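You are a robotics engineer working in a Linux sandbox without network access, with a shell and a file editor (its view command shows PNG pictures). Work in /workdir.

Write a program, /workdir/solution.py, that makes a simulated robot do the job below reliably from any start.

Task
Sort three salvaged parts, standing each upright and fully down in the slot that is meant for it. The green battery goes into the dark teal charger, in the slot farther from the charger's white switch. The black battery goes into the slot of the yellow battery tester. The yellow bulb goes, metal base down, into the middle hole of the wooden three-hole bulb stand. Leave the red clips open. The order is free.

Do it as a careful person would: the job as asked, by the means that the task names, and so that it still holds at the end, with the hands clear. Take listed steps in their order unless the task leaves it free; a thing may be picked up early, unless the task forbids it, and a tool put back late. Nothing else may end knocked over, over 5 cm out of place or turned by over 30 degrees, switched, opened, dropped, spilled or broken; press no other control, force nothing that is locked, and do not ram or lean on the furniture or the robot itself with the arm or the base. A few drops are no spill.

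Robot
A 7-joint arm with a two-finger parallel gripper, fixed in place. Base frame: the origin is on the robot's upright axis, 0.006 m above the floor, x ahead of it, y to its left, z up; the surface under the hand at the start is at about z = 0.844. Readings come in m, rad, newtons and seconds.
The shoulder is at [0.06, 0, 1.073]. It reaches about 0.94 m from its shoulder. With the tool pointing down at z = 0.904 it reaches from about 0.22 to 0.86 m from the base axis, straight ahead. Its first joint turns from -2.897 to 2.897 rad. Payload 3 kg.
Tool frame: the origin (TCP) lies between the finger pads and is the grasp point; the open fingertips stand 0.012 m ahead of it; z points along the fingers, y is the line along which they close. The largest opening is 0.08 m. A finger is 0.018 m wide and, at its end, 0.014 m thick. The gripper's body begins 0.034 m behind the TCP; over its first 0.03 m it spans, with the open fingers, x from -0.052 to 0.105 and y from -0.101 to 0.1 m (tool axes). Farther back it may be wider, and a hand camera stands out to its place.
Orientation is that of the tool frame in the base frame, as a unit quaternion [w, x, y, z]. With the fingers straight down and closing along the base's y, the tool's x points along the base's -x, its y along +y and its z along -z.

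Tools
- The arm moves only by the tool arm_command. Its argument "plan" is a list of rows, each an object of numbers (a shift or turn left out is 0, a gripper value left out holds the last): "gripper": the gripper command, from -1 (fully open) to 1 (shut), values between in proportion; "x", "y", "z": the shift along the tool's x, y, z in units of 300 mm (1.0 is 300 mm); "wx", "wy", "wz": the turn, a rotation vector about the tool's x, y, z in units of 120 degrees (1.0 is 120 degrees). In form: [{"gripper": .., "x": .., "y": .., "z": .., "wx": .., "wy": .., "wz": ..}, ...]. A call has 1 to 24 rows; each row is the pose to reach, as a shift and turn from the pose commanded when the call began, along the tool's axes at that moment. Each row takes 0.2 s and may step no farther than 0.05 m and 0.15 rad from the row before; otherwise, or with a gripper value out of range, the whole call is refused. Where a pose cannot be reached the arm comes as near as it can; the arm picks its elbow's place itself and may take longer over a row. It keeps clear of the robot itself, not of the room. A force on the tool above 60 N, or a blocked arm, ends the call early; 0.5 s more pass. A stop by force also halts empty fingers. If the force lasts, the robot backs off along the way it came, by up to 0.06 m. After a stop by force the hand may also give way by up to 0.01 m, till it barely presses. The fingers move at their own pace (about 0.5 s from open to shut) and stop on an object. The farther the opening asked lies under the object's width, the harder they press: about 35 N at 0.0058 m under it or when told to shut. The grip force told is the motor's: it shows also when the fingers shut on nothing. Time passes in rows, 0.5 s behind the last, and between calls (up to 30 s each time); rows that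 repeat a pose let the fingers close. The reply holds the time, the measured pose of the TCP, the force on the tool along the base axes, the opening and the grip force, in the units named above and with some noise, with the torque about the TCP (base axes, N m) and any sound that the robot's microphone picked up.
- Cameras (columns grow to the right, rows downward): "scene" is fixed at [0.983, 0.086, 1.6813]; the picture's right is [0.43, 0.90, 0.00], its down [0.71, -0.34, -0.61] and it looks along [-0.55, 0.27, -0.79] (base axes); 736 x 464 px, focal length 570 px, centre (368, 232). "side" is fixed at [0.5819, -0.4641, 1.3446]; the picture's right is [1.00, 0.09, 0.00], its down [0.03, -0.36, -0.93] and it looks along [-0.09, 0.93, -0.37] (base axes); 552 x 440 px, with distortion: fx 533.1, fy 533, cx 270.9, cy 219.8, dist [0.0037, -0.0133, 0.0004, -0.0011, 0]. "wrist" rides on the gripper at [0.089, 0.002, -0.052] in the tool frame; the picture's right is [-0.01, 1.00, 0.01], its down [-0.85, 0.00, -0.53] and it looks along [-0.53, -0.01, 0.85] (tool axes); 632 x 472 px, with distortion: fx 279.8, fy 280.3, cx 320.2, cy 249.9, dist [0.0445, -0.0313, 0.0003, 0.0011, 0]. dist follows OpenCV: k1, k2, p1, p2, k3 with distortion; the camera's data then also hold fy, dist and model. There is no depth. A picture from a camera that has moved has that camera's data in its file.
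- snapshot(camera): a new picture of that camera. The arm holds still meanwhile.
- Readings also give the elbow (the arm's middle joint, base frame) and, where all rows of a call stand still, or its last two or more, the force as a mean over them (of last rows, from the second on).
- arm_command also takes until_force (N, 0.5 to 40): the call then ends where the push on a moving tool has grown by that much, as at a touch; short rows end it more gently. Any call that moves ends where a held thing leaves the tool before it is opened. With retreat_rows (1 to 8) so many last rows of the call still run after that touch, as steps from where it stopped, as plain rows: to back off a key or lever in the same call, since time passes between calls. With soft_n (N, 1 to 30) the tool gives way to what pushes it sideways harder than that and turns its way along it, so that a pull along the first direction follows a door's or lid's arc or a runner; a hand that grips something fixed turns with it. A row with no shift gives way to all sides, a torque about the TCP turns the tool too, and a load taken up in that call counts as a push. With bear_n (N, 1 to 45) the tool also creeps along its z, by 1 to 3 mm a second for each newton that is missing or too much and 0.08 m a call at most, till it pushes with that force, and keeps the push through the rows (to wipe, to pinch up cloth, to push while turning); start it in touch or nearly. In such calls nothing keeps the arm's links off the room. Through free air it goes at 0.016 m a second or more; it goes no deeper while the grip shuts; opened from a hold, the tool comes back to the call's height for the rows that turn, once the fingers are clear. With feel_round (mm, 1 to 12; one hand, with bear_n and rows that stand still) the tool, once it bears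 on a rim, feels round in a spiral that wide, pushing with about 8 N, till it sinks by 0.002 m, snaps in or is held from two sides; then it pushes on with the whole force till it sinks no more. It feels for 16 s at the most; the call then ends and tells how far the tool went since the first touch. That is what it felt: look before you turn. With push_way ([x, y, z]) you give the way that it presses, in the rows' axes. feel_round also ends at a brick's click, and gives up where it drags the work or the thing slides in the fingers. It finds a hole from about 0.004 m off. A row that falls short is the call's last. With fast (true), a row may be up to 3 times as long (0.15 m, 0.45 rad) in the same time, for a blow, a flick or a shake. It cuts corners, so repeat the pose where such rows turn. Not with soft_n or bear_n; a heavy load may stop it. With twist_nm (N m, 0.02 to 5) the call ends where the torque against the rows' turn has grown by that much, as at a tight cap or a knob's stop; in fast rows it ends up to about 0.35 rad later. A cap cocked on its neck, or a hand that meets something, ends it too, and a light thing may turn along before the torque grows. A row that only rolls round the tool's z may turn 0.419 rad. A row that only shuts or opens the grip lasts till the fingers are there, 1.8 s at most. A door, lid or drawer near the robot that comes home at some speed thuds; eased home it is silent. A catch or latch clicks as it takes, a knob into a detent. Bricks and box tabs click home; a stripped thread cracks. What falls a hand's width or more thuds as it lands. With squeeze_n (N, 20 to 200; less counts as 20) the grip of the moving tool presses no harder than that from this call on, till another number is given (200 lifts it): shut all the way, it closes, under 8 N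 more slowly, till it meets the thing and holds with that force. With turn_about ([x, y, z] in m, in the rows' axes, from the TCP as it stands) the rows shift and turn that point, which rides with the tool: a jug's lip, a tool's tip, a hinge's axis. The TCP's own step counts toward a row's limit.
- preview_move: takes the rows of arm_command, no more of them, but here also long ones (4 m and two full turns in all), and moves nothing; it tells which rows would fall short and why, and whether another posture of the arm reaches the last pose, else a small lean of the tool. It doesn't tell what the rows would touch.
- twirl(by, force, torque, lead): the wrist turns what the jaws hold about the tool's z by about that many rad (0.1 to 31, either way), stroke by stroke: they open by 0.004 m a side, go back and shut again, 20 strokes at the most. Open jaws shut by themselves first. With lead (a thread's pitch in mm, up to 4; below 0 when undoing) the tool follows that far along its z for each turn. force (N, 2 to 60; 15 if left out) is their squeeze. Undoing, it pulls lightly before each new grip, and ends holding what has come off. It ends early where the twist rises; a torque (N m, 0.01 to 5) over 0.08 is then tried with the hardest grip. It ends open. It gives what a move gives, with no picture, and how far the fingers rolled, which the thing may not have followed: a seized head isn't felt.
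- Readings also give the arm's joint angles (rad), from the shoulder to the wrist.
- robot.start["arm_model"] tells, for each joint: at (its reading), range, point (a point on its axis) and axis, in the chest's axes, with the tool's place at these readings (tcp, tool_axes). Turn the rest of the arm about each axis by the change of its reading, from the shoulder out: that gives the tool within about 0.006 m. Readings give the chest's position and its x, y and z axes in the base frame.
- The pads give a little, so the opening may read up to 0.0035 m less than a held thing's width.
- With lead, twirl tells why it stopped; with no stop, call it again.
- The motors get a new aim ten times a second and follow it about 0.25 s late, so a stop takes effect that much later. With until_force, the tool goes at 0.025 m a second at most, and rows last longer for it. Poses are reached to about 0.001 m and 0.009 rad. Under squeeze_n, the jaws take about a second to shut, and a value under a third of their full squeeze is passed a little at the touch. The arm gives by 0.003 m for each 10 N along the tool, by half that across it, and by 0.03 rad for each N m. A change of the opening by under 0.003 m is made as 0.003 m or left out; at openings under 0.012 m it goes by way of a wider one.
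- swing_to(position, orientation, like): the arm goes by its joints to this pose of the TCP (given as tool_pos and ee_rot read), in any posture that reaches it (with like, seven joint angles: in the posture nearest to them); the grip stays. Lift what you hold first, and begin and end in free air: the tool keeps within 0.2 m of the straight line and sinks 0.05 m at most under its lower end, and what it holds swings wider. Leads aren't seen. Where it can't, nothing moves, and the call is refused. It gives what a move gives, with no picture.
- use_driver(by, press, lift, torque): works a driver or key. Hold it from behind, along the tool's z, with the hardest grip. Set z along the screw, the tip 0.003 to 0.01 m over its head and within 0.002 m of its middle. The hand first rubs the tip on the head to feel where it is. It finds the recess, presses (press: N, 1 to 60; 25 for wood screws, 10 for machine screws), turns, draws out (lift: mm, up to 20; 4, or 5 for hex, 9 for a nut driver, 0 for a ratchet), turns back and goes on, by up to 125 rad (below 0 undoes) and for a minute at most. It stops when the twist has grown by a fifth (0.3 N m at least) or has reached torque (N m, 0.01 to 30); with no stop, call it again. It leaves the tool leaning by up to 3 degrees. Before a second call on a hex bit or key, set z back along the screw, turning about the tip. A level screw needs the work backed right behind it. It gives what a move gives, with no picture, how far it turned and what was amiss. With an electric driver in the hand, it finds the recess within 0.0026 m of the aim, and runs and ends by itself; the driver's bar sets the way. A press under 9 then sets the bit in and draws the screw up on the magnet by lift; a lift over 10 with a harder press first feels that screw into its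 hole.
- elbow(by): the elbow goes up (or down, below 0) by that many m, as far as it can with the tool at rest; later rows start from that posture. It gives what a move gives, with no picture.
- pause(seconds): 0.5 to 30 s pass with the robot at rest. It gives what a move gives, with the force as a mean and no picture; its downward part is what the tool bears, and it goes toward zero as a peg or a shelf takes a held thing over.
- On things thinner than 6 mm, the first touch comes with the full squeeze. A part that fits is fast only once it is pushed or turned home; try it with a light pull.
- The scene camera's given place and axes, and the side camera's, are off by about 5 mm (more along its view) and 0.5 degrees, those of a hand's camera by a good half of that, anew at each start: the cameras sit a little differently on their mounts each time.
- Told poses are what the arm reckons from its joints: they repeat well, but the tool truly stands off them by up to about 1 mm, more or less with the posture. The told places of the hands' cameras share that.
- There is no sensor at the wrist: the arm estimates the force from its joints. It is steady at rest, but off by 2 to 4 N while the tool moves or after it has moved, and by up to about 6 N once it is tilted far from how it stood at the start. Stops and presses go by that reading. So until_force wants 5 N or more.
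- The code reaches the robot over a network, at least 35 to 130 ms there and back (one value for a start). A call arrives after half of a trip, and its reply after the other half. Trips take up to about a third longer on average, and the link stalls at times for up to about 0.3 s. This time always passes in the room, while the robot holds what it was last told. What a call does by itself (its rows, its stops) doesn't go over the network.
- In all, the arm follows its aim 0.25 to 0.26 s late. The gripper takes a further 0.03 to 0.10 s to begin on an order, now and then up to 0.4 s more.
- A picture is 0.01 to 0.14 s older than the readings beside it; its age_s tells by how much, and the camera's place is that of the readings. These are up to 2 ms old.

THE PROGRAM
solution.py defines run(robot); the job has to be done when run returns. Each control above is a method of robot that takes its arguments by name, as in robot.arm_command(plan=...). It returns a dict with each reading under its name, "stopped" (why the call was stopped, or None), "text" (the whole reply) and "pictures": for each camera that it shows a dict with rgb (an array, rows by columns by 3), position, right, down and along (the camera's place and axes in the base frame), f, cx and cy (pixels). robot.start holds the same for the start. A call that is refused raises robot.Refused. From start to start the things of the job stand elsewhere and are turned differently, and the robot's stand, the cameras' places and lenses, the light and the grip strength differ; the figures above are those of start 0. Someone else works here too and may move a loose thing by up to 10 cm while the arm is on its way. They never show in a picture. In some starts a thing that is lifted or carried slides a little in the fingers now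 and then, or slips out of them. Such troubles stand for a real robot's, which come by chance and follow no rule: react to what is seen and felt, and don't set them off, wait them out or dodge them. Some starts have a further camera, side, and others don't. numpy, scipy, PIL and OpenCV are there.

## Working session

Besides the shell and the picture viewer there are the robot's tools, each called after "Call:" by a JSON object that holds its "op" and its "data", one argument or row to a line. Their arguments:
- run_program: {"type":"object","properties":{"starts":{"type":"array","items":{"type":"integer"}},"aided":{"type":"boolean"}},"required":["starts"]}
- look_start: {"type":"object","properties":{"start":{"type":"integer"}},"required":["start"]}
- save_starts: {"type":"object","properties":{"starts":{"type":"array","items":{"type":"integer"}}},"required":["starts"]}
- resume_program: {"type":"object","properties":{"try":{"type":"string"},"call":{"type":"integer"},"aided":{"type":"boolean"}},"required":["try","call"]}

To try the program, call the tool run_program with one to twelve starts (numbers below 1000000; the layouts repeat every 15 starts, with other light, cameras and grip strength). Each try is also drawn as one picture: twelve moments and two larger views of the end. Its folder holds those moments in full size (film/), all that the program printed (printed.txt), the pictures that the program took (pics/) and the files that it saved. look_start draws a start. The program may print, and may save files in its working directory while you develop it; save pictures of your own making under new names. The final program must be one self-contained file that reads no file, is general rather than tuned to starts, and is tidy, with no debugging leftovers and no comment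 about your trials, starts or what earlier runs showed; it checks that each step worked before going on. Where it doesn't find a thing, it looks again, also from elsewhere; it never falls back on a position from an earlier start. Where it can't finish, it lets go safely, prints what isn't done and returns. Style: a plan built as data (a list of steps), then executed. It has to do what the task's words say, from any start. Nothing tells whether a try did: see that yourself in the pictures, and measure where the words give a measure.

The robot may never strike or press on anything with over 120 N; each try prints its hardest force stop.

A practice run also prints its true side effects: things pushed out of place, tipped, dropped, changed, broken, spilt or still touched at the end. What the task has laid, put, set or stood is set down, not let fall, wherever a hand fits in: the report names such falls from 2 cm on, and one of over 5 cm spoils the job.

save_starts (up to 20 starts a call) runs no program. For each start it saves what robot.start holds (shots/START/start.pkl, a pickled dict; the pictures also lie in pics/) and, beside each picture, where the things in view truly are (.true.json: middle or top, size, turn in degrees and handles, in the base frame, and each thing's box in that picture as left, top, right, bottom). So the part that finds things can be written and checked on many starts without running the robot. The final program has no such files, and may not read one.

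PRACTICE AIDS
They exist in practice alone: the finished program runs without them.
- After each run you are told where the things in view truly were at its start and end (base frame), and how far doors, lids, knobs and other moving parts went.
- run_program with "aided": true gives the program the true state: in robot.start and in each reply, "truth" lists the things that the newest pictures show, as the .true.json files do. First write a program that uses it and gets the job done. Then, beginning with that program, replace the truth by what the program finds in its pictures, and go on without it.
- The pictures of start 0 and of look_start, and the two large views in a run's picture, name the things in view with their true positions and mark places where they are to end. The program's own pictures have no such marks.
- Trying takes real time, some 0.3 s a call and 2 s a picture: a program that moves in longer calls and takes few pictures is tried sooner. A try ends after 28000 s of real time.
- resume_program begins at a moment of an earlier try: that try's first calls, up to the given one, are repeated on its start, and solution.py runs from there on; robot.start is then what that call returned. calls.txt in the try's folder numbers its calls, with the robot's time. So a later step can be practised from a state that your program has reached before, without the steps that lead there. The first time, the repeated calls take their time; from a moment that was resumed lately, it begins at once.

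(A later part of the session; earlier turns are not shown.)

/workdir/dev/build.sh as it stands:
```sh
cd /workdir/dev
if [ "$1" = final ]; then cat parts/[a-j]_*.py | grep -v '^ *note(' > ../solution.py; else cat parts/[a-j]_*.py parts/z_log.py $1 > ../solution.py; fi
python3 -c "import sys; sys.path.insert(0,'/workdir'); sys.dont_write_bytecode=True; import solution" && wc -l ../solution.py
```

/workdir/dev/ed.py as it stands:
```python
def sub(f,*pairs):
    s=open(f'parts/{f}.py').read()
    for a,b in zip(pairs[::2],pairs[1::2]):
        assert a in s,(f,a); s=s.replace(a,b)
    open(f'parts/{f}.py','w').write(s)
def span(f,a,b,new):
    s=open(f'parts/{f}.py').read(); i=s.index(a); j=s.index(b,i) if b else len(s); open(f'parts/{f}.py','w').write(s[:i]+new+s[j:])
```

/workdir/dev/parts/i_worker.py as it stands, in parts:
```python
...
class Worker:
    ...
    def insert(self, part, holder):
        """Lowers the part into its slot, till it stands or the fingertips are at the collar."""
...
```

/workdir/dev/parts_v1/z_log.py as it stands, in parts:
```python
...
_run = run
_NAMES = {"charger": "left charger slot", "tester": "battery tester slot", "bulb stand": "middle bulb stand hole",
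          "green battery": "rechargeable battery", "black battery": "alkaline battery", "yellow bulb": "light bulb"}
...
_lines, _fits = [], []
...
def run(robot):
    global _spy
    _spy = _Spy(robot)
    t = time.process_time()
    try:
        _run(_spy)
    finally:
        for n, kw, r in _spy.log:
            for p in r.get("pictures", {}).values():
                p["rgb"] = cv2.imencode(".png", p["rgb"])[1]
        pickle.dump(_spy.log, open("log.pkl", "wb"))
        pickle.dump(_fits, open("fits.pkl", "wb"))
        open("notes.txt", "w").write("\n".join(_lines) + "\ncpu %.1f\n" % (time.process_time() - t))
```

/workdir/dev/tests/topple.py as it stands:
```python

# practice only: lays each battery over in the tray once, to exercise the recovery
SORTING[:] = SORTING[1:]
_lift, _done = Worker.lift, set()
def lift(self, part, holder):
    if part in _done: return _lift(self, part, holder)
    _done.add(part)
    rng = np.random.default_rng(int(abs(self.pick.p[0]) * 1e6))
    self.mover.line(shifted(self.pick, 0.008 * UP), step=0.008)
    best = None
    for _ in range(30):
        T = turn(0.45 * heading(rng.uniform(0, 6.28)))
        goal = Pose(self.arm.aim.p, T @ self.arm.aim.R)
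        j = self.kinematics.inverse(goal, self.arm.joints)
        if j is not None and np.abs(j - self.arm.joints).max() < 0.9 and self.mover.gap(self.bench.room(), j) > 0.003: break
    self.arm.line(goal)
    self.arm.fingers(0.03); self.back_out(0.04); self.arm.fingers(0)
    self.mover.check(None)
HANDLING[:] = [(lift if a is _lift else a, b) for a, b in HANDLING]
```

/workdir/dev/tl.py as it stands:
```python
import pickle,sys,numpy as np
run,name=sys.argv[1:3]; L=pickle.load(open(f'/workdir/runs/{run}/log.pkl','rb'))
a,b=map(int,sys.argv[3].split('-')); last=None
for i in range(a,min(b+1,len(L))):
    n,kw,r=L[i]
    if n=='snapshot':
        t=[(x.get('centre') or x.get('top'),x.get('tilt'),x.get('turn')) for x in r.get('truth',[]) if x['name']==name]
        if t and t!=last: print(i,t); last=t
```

```bash
cd /workdir/dev; cat > /tmp/e.py <<'E'
import sys; sys.path.insert(0,'.')
from ed import *
sub('z_log','_NAMES = {','_NAMES = {"tray": "battery tray", ',
'''        _run(_spy)
    finally:''','''        _run(_spy)
    except Exception as e:
        _lines.append(traceback.format_exc()); print("CRASH", repr(e))
    finally:''')
E
python3 - < /tmp/e.py; sh build.sh tests/topple.py; for r in ../runs/014*; do echo $r; sed -n '/TROUBLE/,$p' $r/notes.txt | grep -v "travel\|STEP" | cut -c1-200; done
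```

```text
1647 ../solution.py
../runs/014_start55
[43] TROUBLE it slipped out of the fingers
[45] look tester 0.9 0.6
[47] look tester -0.9 0.91
[49] candidates tester 2 [(0.97, array([ 0.421, -0.212,  0.878]))]
[49] measure tester 2 [ 0.421 -0.217  0.878] moved [-0.  -0.   0.5] support 0.89  ERR [-0.3  0.1  0.4]
[49] measure tester 2 [ 0.421 -0.217  0.878] moved [ 0.  -4.7  0.4] support 0.90  ERR [-0.3  0.1  0.4]
[49] look black battery 0.7 0.69
[52] look black battery -0.7 1.38
[54] candidates black battery 2 [(0.66, array([0.599, 0.133, 0.861])), (0.4, array([0.567, 0.113, 0.856])), (0.37, array([0.578, 0.141, 0.863]))]
[54] measure black battery 2 [0.588 0.133 0.898] moved [5.  5.1 2.3] support 0.33  ERR [ 2.3 11.3 21.6]
[54] measure black battery 2 [0.6   0.136 0.868] moved [0.4 3.5 7.1] support 0.19 [ 0.987  0.126 -0.097] ERR [-2.7 12.3  9.9]
[54] measure black battery 2 [0.568 0.113 0.856] moved [1.2 0.  0.3] support 0.40 [-0.847 -0.525  0.085] ERR [-3.3 -0.1 -4.9]
[54] measure black battery 2 [0.582 0.134 0.868] moved [ 3.4 -7.   4.3] support 0.39 [-0.985  0.171  0.02 ] ERR [12.1  9.   7.3]
[54] candidates black battery 1 [(0.15, array([0.599, 0.133, 0.861])), (0.1, array([0.579, 0.119, 0.862]))]
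[54] look black battery 1.1 0.54
[56] look black battery -0.29999999999999993 1.41
[58] candidates black battery 2 [(0.86, array([0.602, 0.128, 0.859])), (0.55, array([0.588, 0.128, 0.858])), (0.55, array([0.612, 0.12 , 0.865]))]
[58] measure black battery 2 [0.599 0.139 0.868] moved [0.  5.7 6.8] support 0.46 [ 0.985  0.17  -0.01 ] ERR [-3.1 13.7  8.1]
[58] measure black battery 2 [0.601 0.128 0.861] moved [-0.3  0.1  1.9] support 0.74 [0.937 0.348 0.021] ERR [-0.3  0.1  0.9]
[58] measure black battery 2 [0.59  0.125 0.861] moved [ 1.6 -2.9  2.6] support 0.28 [ 0.714  0.699 -0.04 ] ERR [-8.2 -9.1  1.7]
[58] measure black battery 2 [0.615 0.129 0.858] moved [ 3.8  8.6 -6.7] support 0.44 [ 0.968  0.252 -0.   ] ERR [13.   2.4 -2. ]
[58] colour black battery 0.03 0.11
[58] look tray 0.9 0.61
[60] look tray -0.9 0.6
[62] candidates tray 2 [(0.98, array([0.573, 0.04 , 0.87 ]))]
cpu 67.5
../runs/014_start57
[40] TROUBLE it slipped out of the fingers
[42] look tester 0.9 0.65
[44] look tester -0.9 0.93
[46] candidates tester 2 [(0.95, array([ 0.456, -0.161,  0.883]))]
[46] measure tester 2 [ 0.455 -0.156  0.883] moved [ 0.1 -0.1 -0.1] support 0.90  ERR [0.  0.3 0. ]
[46] measure tester 2 [ 0.455 -0.156  0.883] moved [-0.5  4.8 -0.2] support 0.90  ERR [0.1 0.3 0. ]
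[46] look black battery 0.7 0.76
[48] look black battery -0.7 1.21
[50] candidates black battery 2 [(1.23, array([0.54 , 0.146, 0.865])), (1.0, array([0.559, 0.116, 0.866])), (0.76, array([0.564, 0.104, 0.862]))]
[50] measure black battery 2 [0.507 0.128 0.898] moved [ 6.4  3.3 -3.1] support 0.30  ERR [-41.5  -3.2  15.2]
[50] measure black battery 2 [0.54  0.146 0.865] moved [-0.2 -0.1  0. ] support 0.72 [-0.546  0.838  0.009] ERR [-0.   1.1 -0.9]
[50] measure black battery 2 [0.559 0.116 0.865] moved [ 0.2 -0.  -0.8] support 0.62 [ 0.544 -0.839 -0.011] ERR [ 1.3 -0.9 -0.9]
[50] measure black battery 2 [0.564 0.107 0.865] moved [-0.   2.4  3. ] support 0.44 [ 0.428 -0.903 -0.039] ERR [ 7.8 -9.1 -0.4]
[50] colour black battery -0.05 -0.02
[50] colour black battery -0.06 -0.03
[50] candidates green battery 2 [(0.25, array([0.599, 0.184, 0.9  ]))]
[50] measure green battery 2 [0.599 0.184 0.9  ] moved [ 0.5  1.5 -1. ] support 0.00  ERR [ 1.2  1.5 -0.6]
[50] measure green battery 2 [0.599 0.184 0.9  ] moved [ 0.1  0.3 -0.4] support 0.00  ERR [ 1.3  1.8 -1. ]
[50] look tray 0.9 0.46
[52] look tray -0.9 0.53
[54] candidates tray 2 [(0.75, array([0.574, 0.12 , 0.875]))]
cpu 63.6
../runs/014_start58
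[43] TROUBLE it slipped out of the fingers
[45] look tester 0.9 0.63
[47] look tester -0.9 1.17
[49] candidates tester 2 [(1.0, array([ 0.429, -0.147,  0.879]))]
[49] measure tester 2 [ 0.428 -0.143  0.878] moved [0. 0. 0.] support 0.90  ERR [-0.3 -0.   0.4]
[49] measure tester 2 [ 0.428 -0.143  0.878] moved [-1.2  3.9 -0.2] support 0.90  ERR [-0.3 -0.   0.4]
[49] look black battery 0.7 0.71
[52] look black battery -0.7 1.36
[54] candidates black battery 2 [(1.23, array([0.53 , 0.126, 0.86 ])), (0.79, array([0.552, 0.084, 0.859])), (0.79, array([0.531, 0.112, 0.862]))]
[54] measure black battery 2 [0.53  0.125 0.894] moved [ 8.2 -3.3 -2.8] support 0.21  ERR [-8.1 14.2 15.8]
[54] measure black battery 2 [0.53  0.125 0.861] moved [ 0.4 -0.6  0.9] support 0.75 [-0.478  0.878  0.025] ERR [ 0.  -0.9 -0.4]
[54] measure black battery 2 [0.552 0.084 0.86 ] moved [-0.2 -0.1  0.3] support 0.55 [ 0.476 -0.878 -0.039] ERR [  6.2 -12.4  -0.7]
[54] measure black battery 2 [0.527 0.119 0.866] moved [-4.7  7.7  4. ] support 0.31 [-0.775  0.631  0.033] ERR [ 1.6 -2.2  4.1]
[54] colour black battery 0.06 0.05
[54] colour black battery 0.07 0.05
[54] candidates green battery 2 [(0.3, array([0.588, 0.22 , 0.895])), (0.14, array([0.586, 0.237, 0.894]))]
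[54] measure green battery 2 [0.588 0.22  0.896] moved [-0.2  0.9 -0.8] support 0.00  ERR [-0.3  0.1 -1.2]
[54] measure green battery 2 [0.588 0.22  0.895] moved [ 0.  0. -0.] support 0.00  ERR [-0.3  0.4 -1.4]
[54] measure green battery 2 [0.588 0.221 0.895] moved [  1.4 -15.5   0.7] support 0.00  ERR [-0.1  1.2 -2. ]
[54] look tray 0.9 0.63
[56] look tray -0.9 0.58
[58] candidates tray 2 [(1.03, array([0.554, 0.137, 0.871]))]
cpu 63.2
```

Call:
{"op": "run_program", "data": {
  "starts": [55,57,58],
  "aided": true
}}

```text
start 55: the program ran to its end; ended at 365 s after 216 calls; force stops 0; side effects: none; picture: runs/015_start55/film.png
truly, at the start (base frame, m): rechargeable battery middle [0.584, -0.036, 0.879], turned 119.0 degrees; left charger slot top [0.832, 0.047, 0.884], turned -93.0 degrees; alkaline battery middle [0.584, 0.114, 0.879], turned -35.0 degrees; battery tester slot top [0.421, -0.217, 0.878], turned -81.0 degrees; light bulb middle [0.814, -0.337, 0.943], turned -93.0 degrees; middle bulb stand hole top [0.58, -0.224, 0.861], turned -75.0 degrees; battery tester clip middle [0.442, -0.213, 0.946], turned to 100.0 degrees (shut 0.0, open 100.0); battery tester button middle [0.346, -0.229, 0.881], slid to -0.0 (shut 0.0, open 0.003); battery tester middle [0.385, -0.223, 0.889], turned -81.0 degrees; light bulb middle [0.563, -0.16, 0.915], turned -75.0 degrees; light bulb middle [0.597, -0.288, 0.915], turned -75.0 degrees; bulb stand middle [0.58, -0.224, 0.867], turned -75.0 degrees; game disc middle [0.55, -0.425, 0.871], turned -93.0 degrees; disc rest middle [0.55, -0.425, 0.86], turned -93.0 degrees; battery tray middle [0.573, 0.042, 0.86], turned -80.0 degrees; game disc middle [0.543, -0.58, 0.871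], turned -43.0 degrees
truly, at the end (base frame, m): rechargeable battery middle [0.592, 0.01, 0.86], turned 112.0 degrees; left charger slot top [0.832, 0.047, 0.884], turned -93.0 degrees; alkaline battery middle [0.59, 0.106, 0.86], turned -43.0 degrees; battery tester slot top [0.421, -0.217, 0.878], turned -81.0 degrees; light bulb middle [0.814, -0.337, 0.943], turned -93.0 degrees; middle bulb stand hole top [0.58, -0.224, 0.861], turned -75.0 degrees; light bulb middle [0.563, -0.16, 0.915], turned -75.0 degrees; battery tester clip middle [0.442, -0.213, 0.946], turned to 100.0 degrees (shut 0.0, open 100.0); battery tray middle [0.574, 0.042, 0.86], turned -80.0 degrees; used battery box middle [0.7, 0.108, 0.887], turned -93.0 degrees; battery tester middle [0.385, -0.223, 0.889], turned -81.0 degrees; battery tester button middle [0.346, -0.229, 0.881], slid to -0.0 (shut 0.0, open 0.003); bulb stand middle [0.58, -0.224, 0.867], turned -75.0 degrees; light bulb middle [0.597, -0.288, 0.915], turned -75.0 degrees; right charger clip middle [0.852, 0.006, 0.952], turned to 100.0 degrees (shut 0.0, open 100.0); left charger clip middle [0.854, 0.046, 0.952], turned to 100.0 degrees (shut 0.0, open 100.0)
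truly, parts that move: battery tester clip turns from 0 (shut) to 100 (open) degrees: 100 at the start, 100 to 100 on the way, 100 at the end; battery tester button slides from 0 (shut) to 3 (open) mm: -0 at the start, -0 to -0 on the way, -0 at the end; left charger clip turns from 0 (shut) to 100 (open) degrees: 100 at the start, 100 to 100 on the way, 100 at the end; right charger clip turns from 0 (shut) to 100 (open) degrees: 100 at the start, 100 to 100 on the way, 100 at the end; battery charger switch turns from -12 (shut) to 12 (open) degrees: -12 at the start, -12 to -12 on the way, -12 at the end; top left bench drawer slides from 0 (shut) to 560 (open) mm: 0 at the start, 0 to 0 on the way, 0 at the end; blue cabinet drawer in the fifth row and first col slides from 0 (shut) to 95 (open) mm: 0 at the start, 0 to 0 on the way, 0 at the end; blue cabinet drawer in the fifth row and second co slides from 0 (shut) to 95 (open) mm: 0 at the start, 0 to 0 on the way, 0 at the end
Trying again: standing the black battery in the tester, as it slipped out of the fingers.
Trying again: standing the black battery in the tester, as it lies where the fingers cannot get round it.
Trying again: standing the black battery in the tester, as it lies where the fingers cannot get round it.
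Trying again: standing the black battery in the tester, as it lies where the fingers cannot get round it.
Trying again: standing the black battery in the tester, as it lies where the fingers cannot get round it.
Not done: standing the black battery in the tester, as it lies where the fingers cannot get round it.
Trying again: standing the green battery in the charger, as it slipped out of the fingers.
Trying again: standing the green battery in the charger, as it lies where the fingers cannot get round it.
Trying again: standing the green battery in the charger, as it lies where the fingers cannot get round it.
Trying again: standing the green battery in the charger, as it lies where the fingers cannot get round it.
Trying again: standing the green battery in the charger, as it lies where the fingers cannot get round it.
Not done: standing the green battery in the charger, as it lies where the fingers cannot get round it.

start 57: the program ran to its end; ended at 372 s after 216 calls; force stops 0; side effects: none; picture: runs/015_start57/film.png
truly, at the start (base frame, m): rechargeable battery middle [0.598, 0.182, 0.884], turned -148.0 degrees; left charger slot top [0.825, 0.158, 0.889], turned -85.0 degrees; alkaline battery middle [0.525, 0.107, 0.884], turned 22.0 degrees; battery tester slot top [0.455, -0.156, 0.883], turned -82.0 degrees; light bulb middle [0.858, -0.225, 0.948], turned -85.0 degrees; middle bulb stand hole top [0.606, -0.149, 0.866], turned -66.0 degrees; battery tray middle [0.575, 0.12, 0.865], turned -85.0 degrees; used battery box middle [0.686, 0.202, 0.889], turned -85.0 degrees; light bulb middle [0.579, -0.089, 0.92], turned -66.0 degrees; spare drawer knob middle [0.901, 0.096, 1.307], turned 119.0 degrees; left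 charger clip middle [0.847, 0.16, 0.957], turned to 100.0 degrees (shut 0.0, open 100.0); right charger clip middle [0.85, 0.12, 0.957], turned to 100.0 degrees (shut 0.0, open 100.0); cork middle [0.901, 0.096, 1.365], turned 17.0 degrees; spare drawer knob middle [0.908, 0.016, 1.187], turned -20.0 degrees; battery tester clip middle [0.476, -0.153, 0.951], turned to 100.0 degrees (shut 0.0, open 100.0); cork middle [0.908, 0.016, 1.245], turned -122.0 degrees
truly, at the end (base frame, m): rechargeable battery middle [0.6, 0.192, 0.866], turned 43.0 degrees; left charger slot top [0.825, 0.158, 0.889], turned -85.0 degrees; alkaline battery middle [0.621, 0.066, 0.866], turned -18.0 degrees; battery tester slot top [0.455, -0.156, 0.883], turned -82.0 degrees; light bulb middle [0.858, -0.225, 0.948], turned -85.0 degrees; middle bulb stand hole top [0.606, -0.149, 0.866], turned -66.0 degrees; light bulb middle [0.579, -0.089, 0.92], turned -66.0 degrees; battery tester clip middle [0.476, -0.153, 0.951], turned to 100.0 degrees (shut 0.0, open 100.0); battery tray middle [0.575, 0.12, 0.865], turned -85.0 degrees; used battery box middle [0.686, 0.202, 0.889], turned -85.0 degrees; battery tester button middle [0.38, -0.166, 0.886], slid to -0.0 (shut 0.0, open 0.003); battery tester middle [0.419, -0.161, 0.894], turned -82.0 degrees; bulb stand middle [0.606, -0.149, 0.872], turned -66.0 degrees; light bulb middle [0.633, -0.209, 0.92], turned -66.0 degrees; right charger clip middle [0.85, 0.12, 0.957], turned to 100.0 degrees (shut 0.0, open 100.0); left charger clip middle [0.847, 0.16, 0.957], turned to 100.0 degrees (shut 0.0, open 100.0)
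truly, parts that move: left charger clip turns from 0 (shut) to 100 (open) degrees: 100 at the start, 100 to 100 on the way, 100 at the end; right charger clip turns from 0 (shut) to 100 (open) degrees: 100 at the start, 100 to 100 on the way, 100 at the end; battery tester clip turns from 0 (shut) to 100 (open) degrees: 100 at the start, 100 to 100 on the way, 100 at the end; battery tester button slides from 0 (shut) to 3 (open) mm: -0 at the start, -0 to -0 on the way, -0 at the end; battery charger switch turns from -12 (shut) to 12 (open) degrees: -12 at the start, -12 to -12 on the way, -12 at the end; blue cabinet drawer in the fifth row and first col slides from 0 (shut) to 95 (open) mm: 0 at the start, 0 to 0 on the way, 0 at the end
Trying again: standing the black battery in the tester, as it slipped out of the fingers.
Trying again: standing the black battery in the tester, as it lies where the fingers cannot get round it.
Trying again: standing the black battery in the tester, as it lies where the fingers cannot get round it.
Trying again: standing the black battery in the tester, as it lies where the fingers cannot get round it.
Trying again: standing the black battery in the tester, as it lies where the fingers cannot get round it.
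Not done: standing the black battery in the tester, as it lies where the fingers cannot get round it.
Trying again: standing the green battery in the charger, as it slipped out of the fingers.
Trying again: standing the green battery in the charger, as it lies where the fingers cannot get round it.
Trying again: standing the green battery in the charger, as it lies where the fingers cannot get round it.
Trying again: standing the green battery in the charger, as it lies where the fingers cannot get round it.
Trying again: standing the green battery in the charger, as it lies where the fingers cannot get round it.
Not done: standing the green battery in the charger, as it lies where the fingers cannot get round it.

start 58: the program ran to its end; ended at 462 s after 291 calls; force stops 0; side effects: none; picture: runs/015_start58/film.png
truly, at the start (base frame, m): rechargeable battery middle [0.588, 0.22, 0.88], turned -169.0 degrees; left charger slot top [0.812, 0.19, 0.884], turned -84.0 degrees; alkaline battery middle [0.538, 0.107, 0.88], turned 135.0 degrees; battery tester slot top [0.428, -0.143, 0.878], turned -90.0 degrees; light bulb middle [0.851, -0.193, 0.943], turned -84.0 degrees; middle bulb stand hole top [0.588, -0.109, 0.862], turned -66.0 degrees; battery tester clip middle [0.45, -0.143, 0.946], turned to 100.0 degrees (shut 0.0, open 100.0); battery tester button middle [0.352, -0.143, 0.881], slid to -0.0 (shut 0.0, open 0.003); battery tester middle [0.392, -0.143, 0.889], turned -90.0 degrees; light bulb middle [0.561, -0.048, 0.915], turned -66.0 degrees; light bulb middle [0.615, -0.169, 0.915], turned -66.0 degrees; bulb stand middle [0.588, -0.109, 0.867], turned -66.0 degrees; game disc middle [0.602, -0.318, 0.873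], turned -84.0 degrees; disc rest middle [0.602, -0.318, 0.861], turned -84.0 degrees; battery tray middle [0.554, 0.139, 0.86], turned -78.0 degrees
truly, at the end (base frame, m): rechargeable battery middle [0.575, 0.214, 0.861], turned -114.0 degrees; left charger slot top [0.812, 0.19, 0.884], turned -84.0 degrees; alkaline battery middle [0.428, -0.143, 0.904], turned 4.0 degrees; battery tester slot top [0.428, -0.143, 0.878], turned -90.0 degrees; light bulb middle [0.851, -0.193, 0.943], turned -84.0 degrees; middle bulb stand hole top [0.588, -0.109, 0.862], turned -66.0 degrees; light bulb middle [0.561, -0.048, 0.915], turned -66.0 degrees; battery tray middle [0.561, 0.138, 0.86], turned -78.0 degrees; battery tester clip middle [0.45, -0.143, 0.947], turned to 100.0 degrees (shut 0.0, open 100.0); used battery box middle [0.672, 0.231, 0.884], turned -84.0 degrees; light bulb middle [0.615, -0.169, 0.915], turned -66.0 degrees; bulb stand middle [0.588, -0.109, 0.867], turned -66.0 degrees; battery tester button middle [0.352, -0.143, 0.881], slid to -0.0 (shut 0.0, open 0.003); battery tester middle [0.392, -0.143, 0.889], turned -90.0 degrees; right charger clip middle [0.838, 0.153, 0.952], turned to 100.0 degrees (shut 0.0, open 100.0); left charger clip middle [0.834, 0.192, 0.952], turned to 100.0 degrees (shut 0.0, open 100.0)
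truly, parts that move: battery tester clip turns from 0 (shut) to 100 (open) degrees: 100 at the start, 100 to 100 on the way, 100 at the end; battery tester button slides from 0 (shut) to 3 (open) mm: -0 at the start, -0 to -0 on the way, -0 at the end; left charger clip turns from 0 (shut) to 100 (open) degrees: 100 at the start, 100 to 100 on the way, 100 at the end; right charger clip turns from 0 (shut) to 100 (open) degrees: 100 at the start, 100 to 100 on the way, 100 at the end; battery charger switch turns from -12 (shut) to 12 (open) degrees: -12 at the start, -12 to -12 on the way, -12 at the end; top left bench drawer slides from 0 (shut) to 560 (open) mm: 0 at the start, 0 to 0 on the way, 0 at the end; blue cabinet drawer in the fifth row and first col slides from 0 (shut) to 95 (open) mm: 0 at the start, 0 to 0 on the way, 0 at the end; blue cabinet drawer in the fifth row and second co slides from 0 (shut) to 95 (open) mm: 0 at the start, 0 to 0 on the way, 0 at the end
Trying again: standing the black battery in the tester, as it slipped out of the fingers.
Trying again: standing the black battery in the tester, as it does not stay upright.
Trying again: standing the green battery in the charger, as it slipped out of the fingers.
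Trying again: standing the green battery in the charger, as it lies where the fingers cannot get round it.
Trying again: standing the green battery in the charger, as it lies where the fingers cannot get round it.
Trying again: standing the green battery in the charger, as it lies where the fingers cannot get round it.
Trying again: standing the green battery in the charger, as it lies where the fingers cannot get round it.
Not done: standing the green battery in the charger, as it lies where the fingers cannot get round it.
```

```bash
cd /workdir; for s in 55 57 58; do echo == $s; python3 dev/tl.py 015_start$s "alkaline battery" 30-300 | cut -c1-60 | tr '\n' ' '; echo; python3 dev/tl.py 015_start$s "rechargeable battery" 30-300 | cut -c1-60| tr '\n' ' '; echo; done; sed -n '/TROUBLE/,$p' runs/015_start58/notes.txt | grep "TROUBLE\|turn up\|in hand\|short\|grip \[\|REFUS\|height\|colour" | cut -c1-200 | head -40
```

```text
== 55
31 [([0.584, 0.114, 0.879], 0, None)] 43 [([0.59, 0.106, 0.86], 90, None)] 
31 [([0.584, -0.036, 0.879], 0, None)] 137 [([0.592, 0.01, 0.86], 90, None)] 
== 57
30 [([0.525, 0.107, 0.884], 0, None)] 47 [([0.621, 0.066, 0.866], 90, None)] 
30 [([0.598, 0.182, 0.884], 0, None)] 147 [([0.6, 0.192, 0.866], 90, None)] 
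== 58
31 [([0.538, 0.107, 0.88], 0, None)] 43 [([0.531, 0.121, 0.861], 90, None)] 74 [([0.56, 0.115, 0.861], 90, None)] 96 [([0.591, 0.113, 0.861], 90, None)] 118 [([0.567, 0.095, 0.861], 90, None)] 153 [([0.567, 0.093, 0.898], 92, None)] 157 [([0.391, 0.224, 0.922], 1, None)] 164 [([0.408, 0.178, 0.876], 0, None)] 174 [([0.408, 0.177, 0.909], 0, None)] 178 [([0.411, -0.194, 0.954], 1, None)] 181 [([0.428, -0.143, 0.904], 1, None)] 186 [([0.428, -0.143, 0.904], 0, None)] 
31 [([0.588, 0.22, 0.88], 0, None)] 74 [([0.589, 0.219, 0.88], 0, None)] 96 [([0.59, 0.219, 0.88], 0, None)] 153 [([0.592, 0.22, 0.88], 0, None)] 211 [([0.575, 0.214, 0.861], 90, None)] 
[43] TROUBLE it slipped out of the fingers
[54] colour black battery 0.04 0.02
[76] colour black battery 0.05 0.03
[98] colour black battery 0.06 0.04
[98] colour black battery 0.06 0.04
[98] colour green battery -0.51 0.11
[98] colour green battery -0.51 0.11
[120] colour black battery 0.06 0.04
[120] colour black battery 0.07 0.04
[120] colour green battery -0.49 0.11
[120] colour green battery -0.49 0.11
[121] TROUBLE it does not stay upright
[130] colour black battery 0.06 0.03
[130] colour black battery 0.06 0.03
[130] colour black battery 0.05 0.02
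[130] colour black battery 0.05 0.03
[130] colour green battery -0.51 0.13
[130] colour green battery -0.51 0.13
[143] turn up [0.407 0.178 0.892] [0.23, 0.24, 0.21, 0.24, 0.15, 0.0, 0.0, 0.0] [ 0.949  0.369 -0.014  2.334 -0.928  1.562 -0.363]
[153] in hand [-1.1  0.2  7.4] [ 0.  -2.3] support 0.88 ERR [ 1.4 -1.3 -0.5]
[157] in hand [0.1 0.3 7.1] [ 0.  -1.8] support 0.90 ERR [-0.  -0.  -1.1]
[166] colour black battery 0.27 0.54
[166] colour black battery 0.27 0.54
[166] grip [19.  0. 15.] 0.42 pick yaw -79
[174] in hand [ 3.8  0.2 -4.7] [ 0.  -0.7] support 0.91 ERR [-0.6 -0.3 -0.1]
[178] in hand [ 3.6  0.2 -4.6] [ 0.  -0.2] support 0.94 ERR [-0.  -0.6  0.2]
[181] short 0.3 False [1.1 1.  0.6] TRUE OFFSET [ 0.  0. 26.] tilt 1
[189] height -0.2
[199] colour green battery -0.36 0.16
[199] colour green battery -0.35 0.16
[199] grip [16.   0.  -7.5] 0.72 pick yaw -19
[211] TROUBLE it slipped out of the fingers
[224] colour green battery -0.58 0.21
[224] colour green battery -0.59 0.22
[229] TROUBLE it lies where the fingers cannot get round it
[239] colour green battery -0.58 0.21
[239] colour green battery -0.58 0.21
[239] colour green battery -0.59 0.21
[244] TROUBLE it lies where the fingers cannot get round it
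[254] colour green battery -0.58 0.21
```

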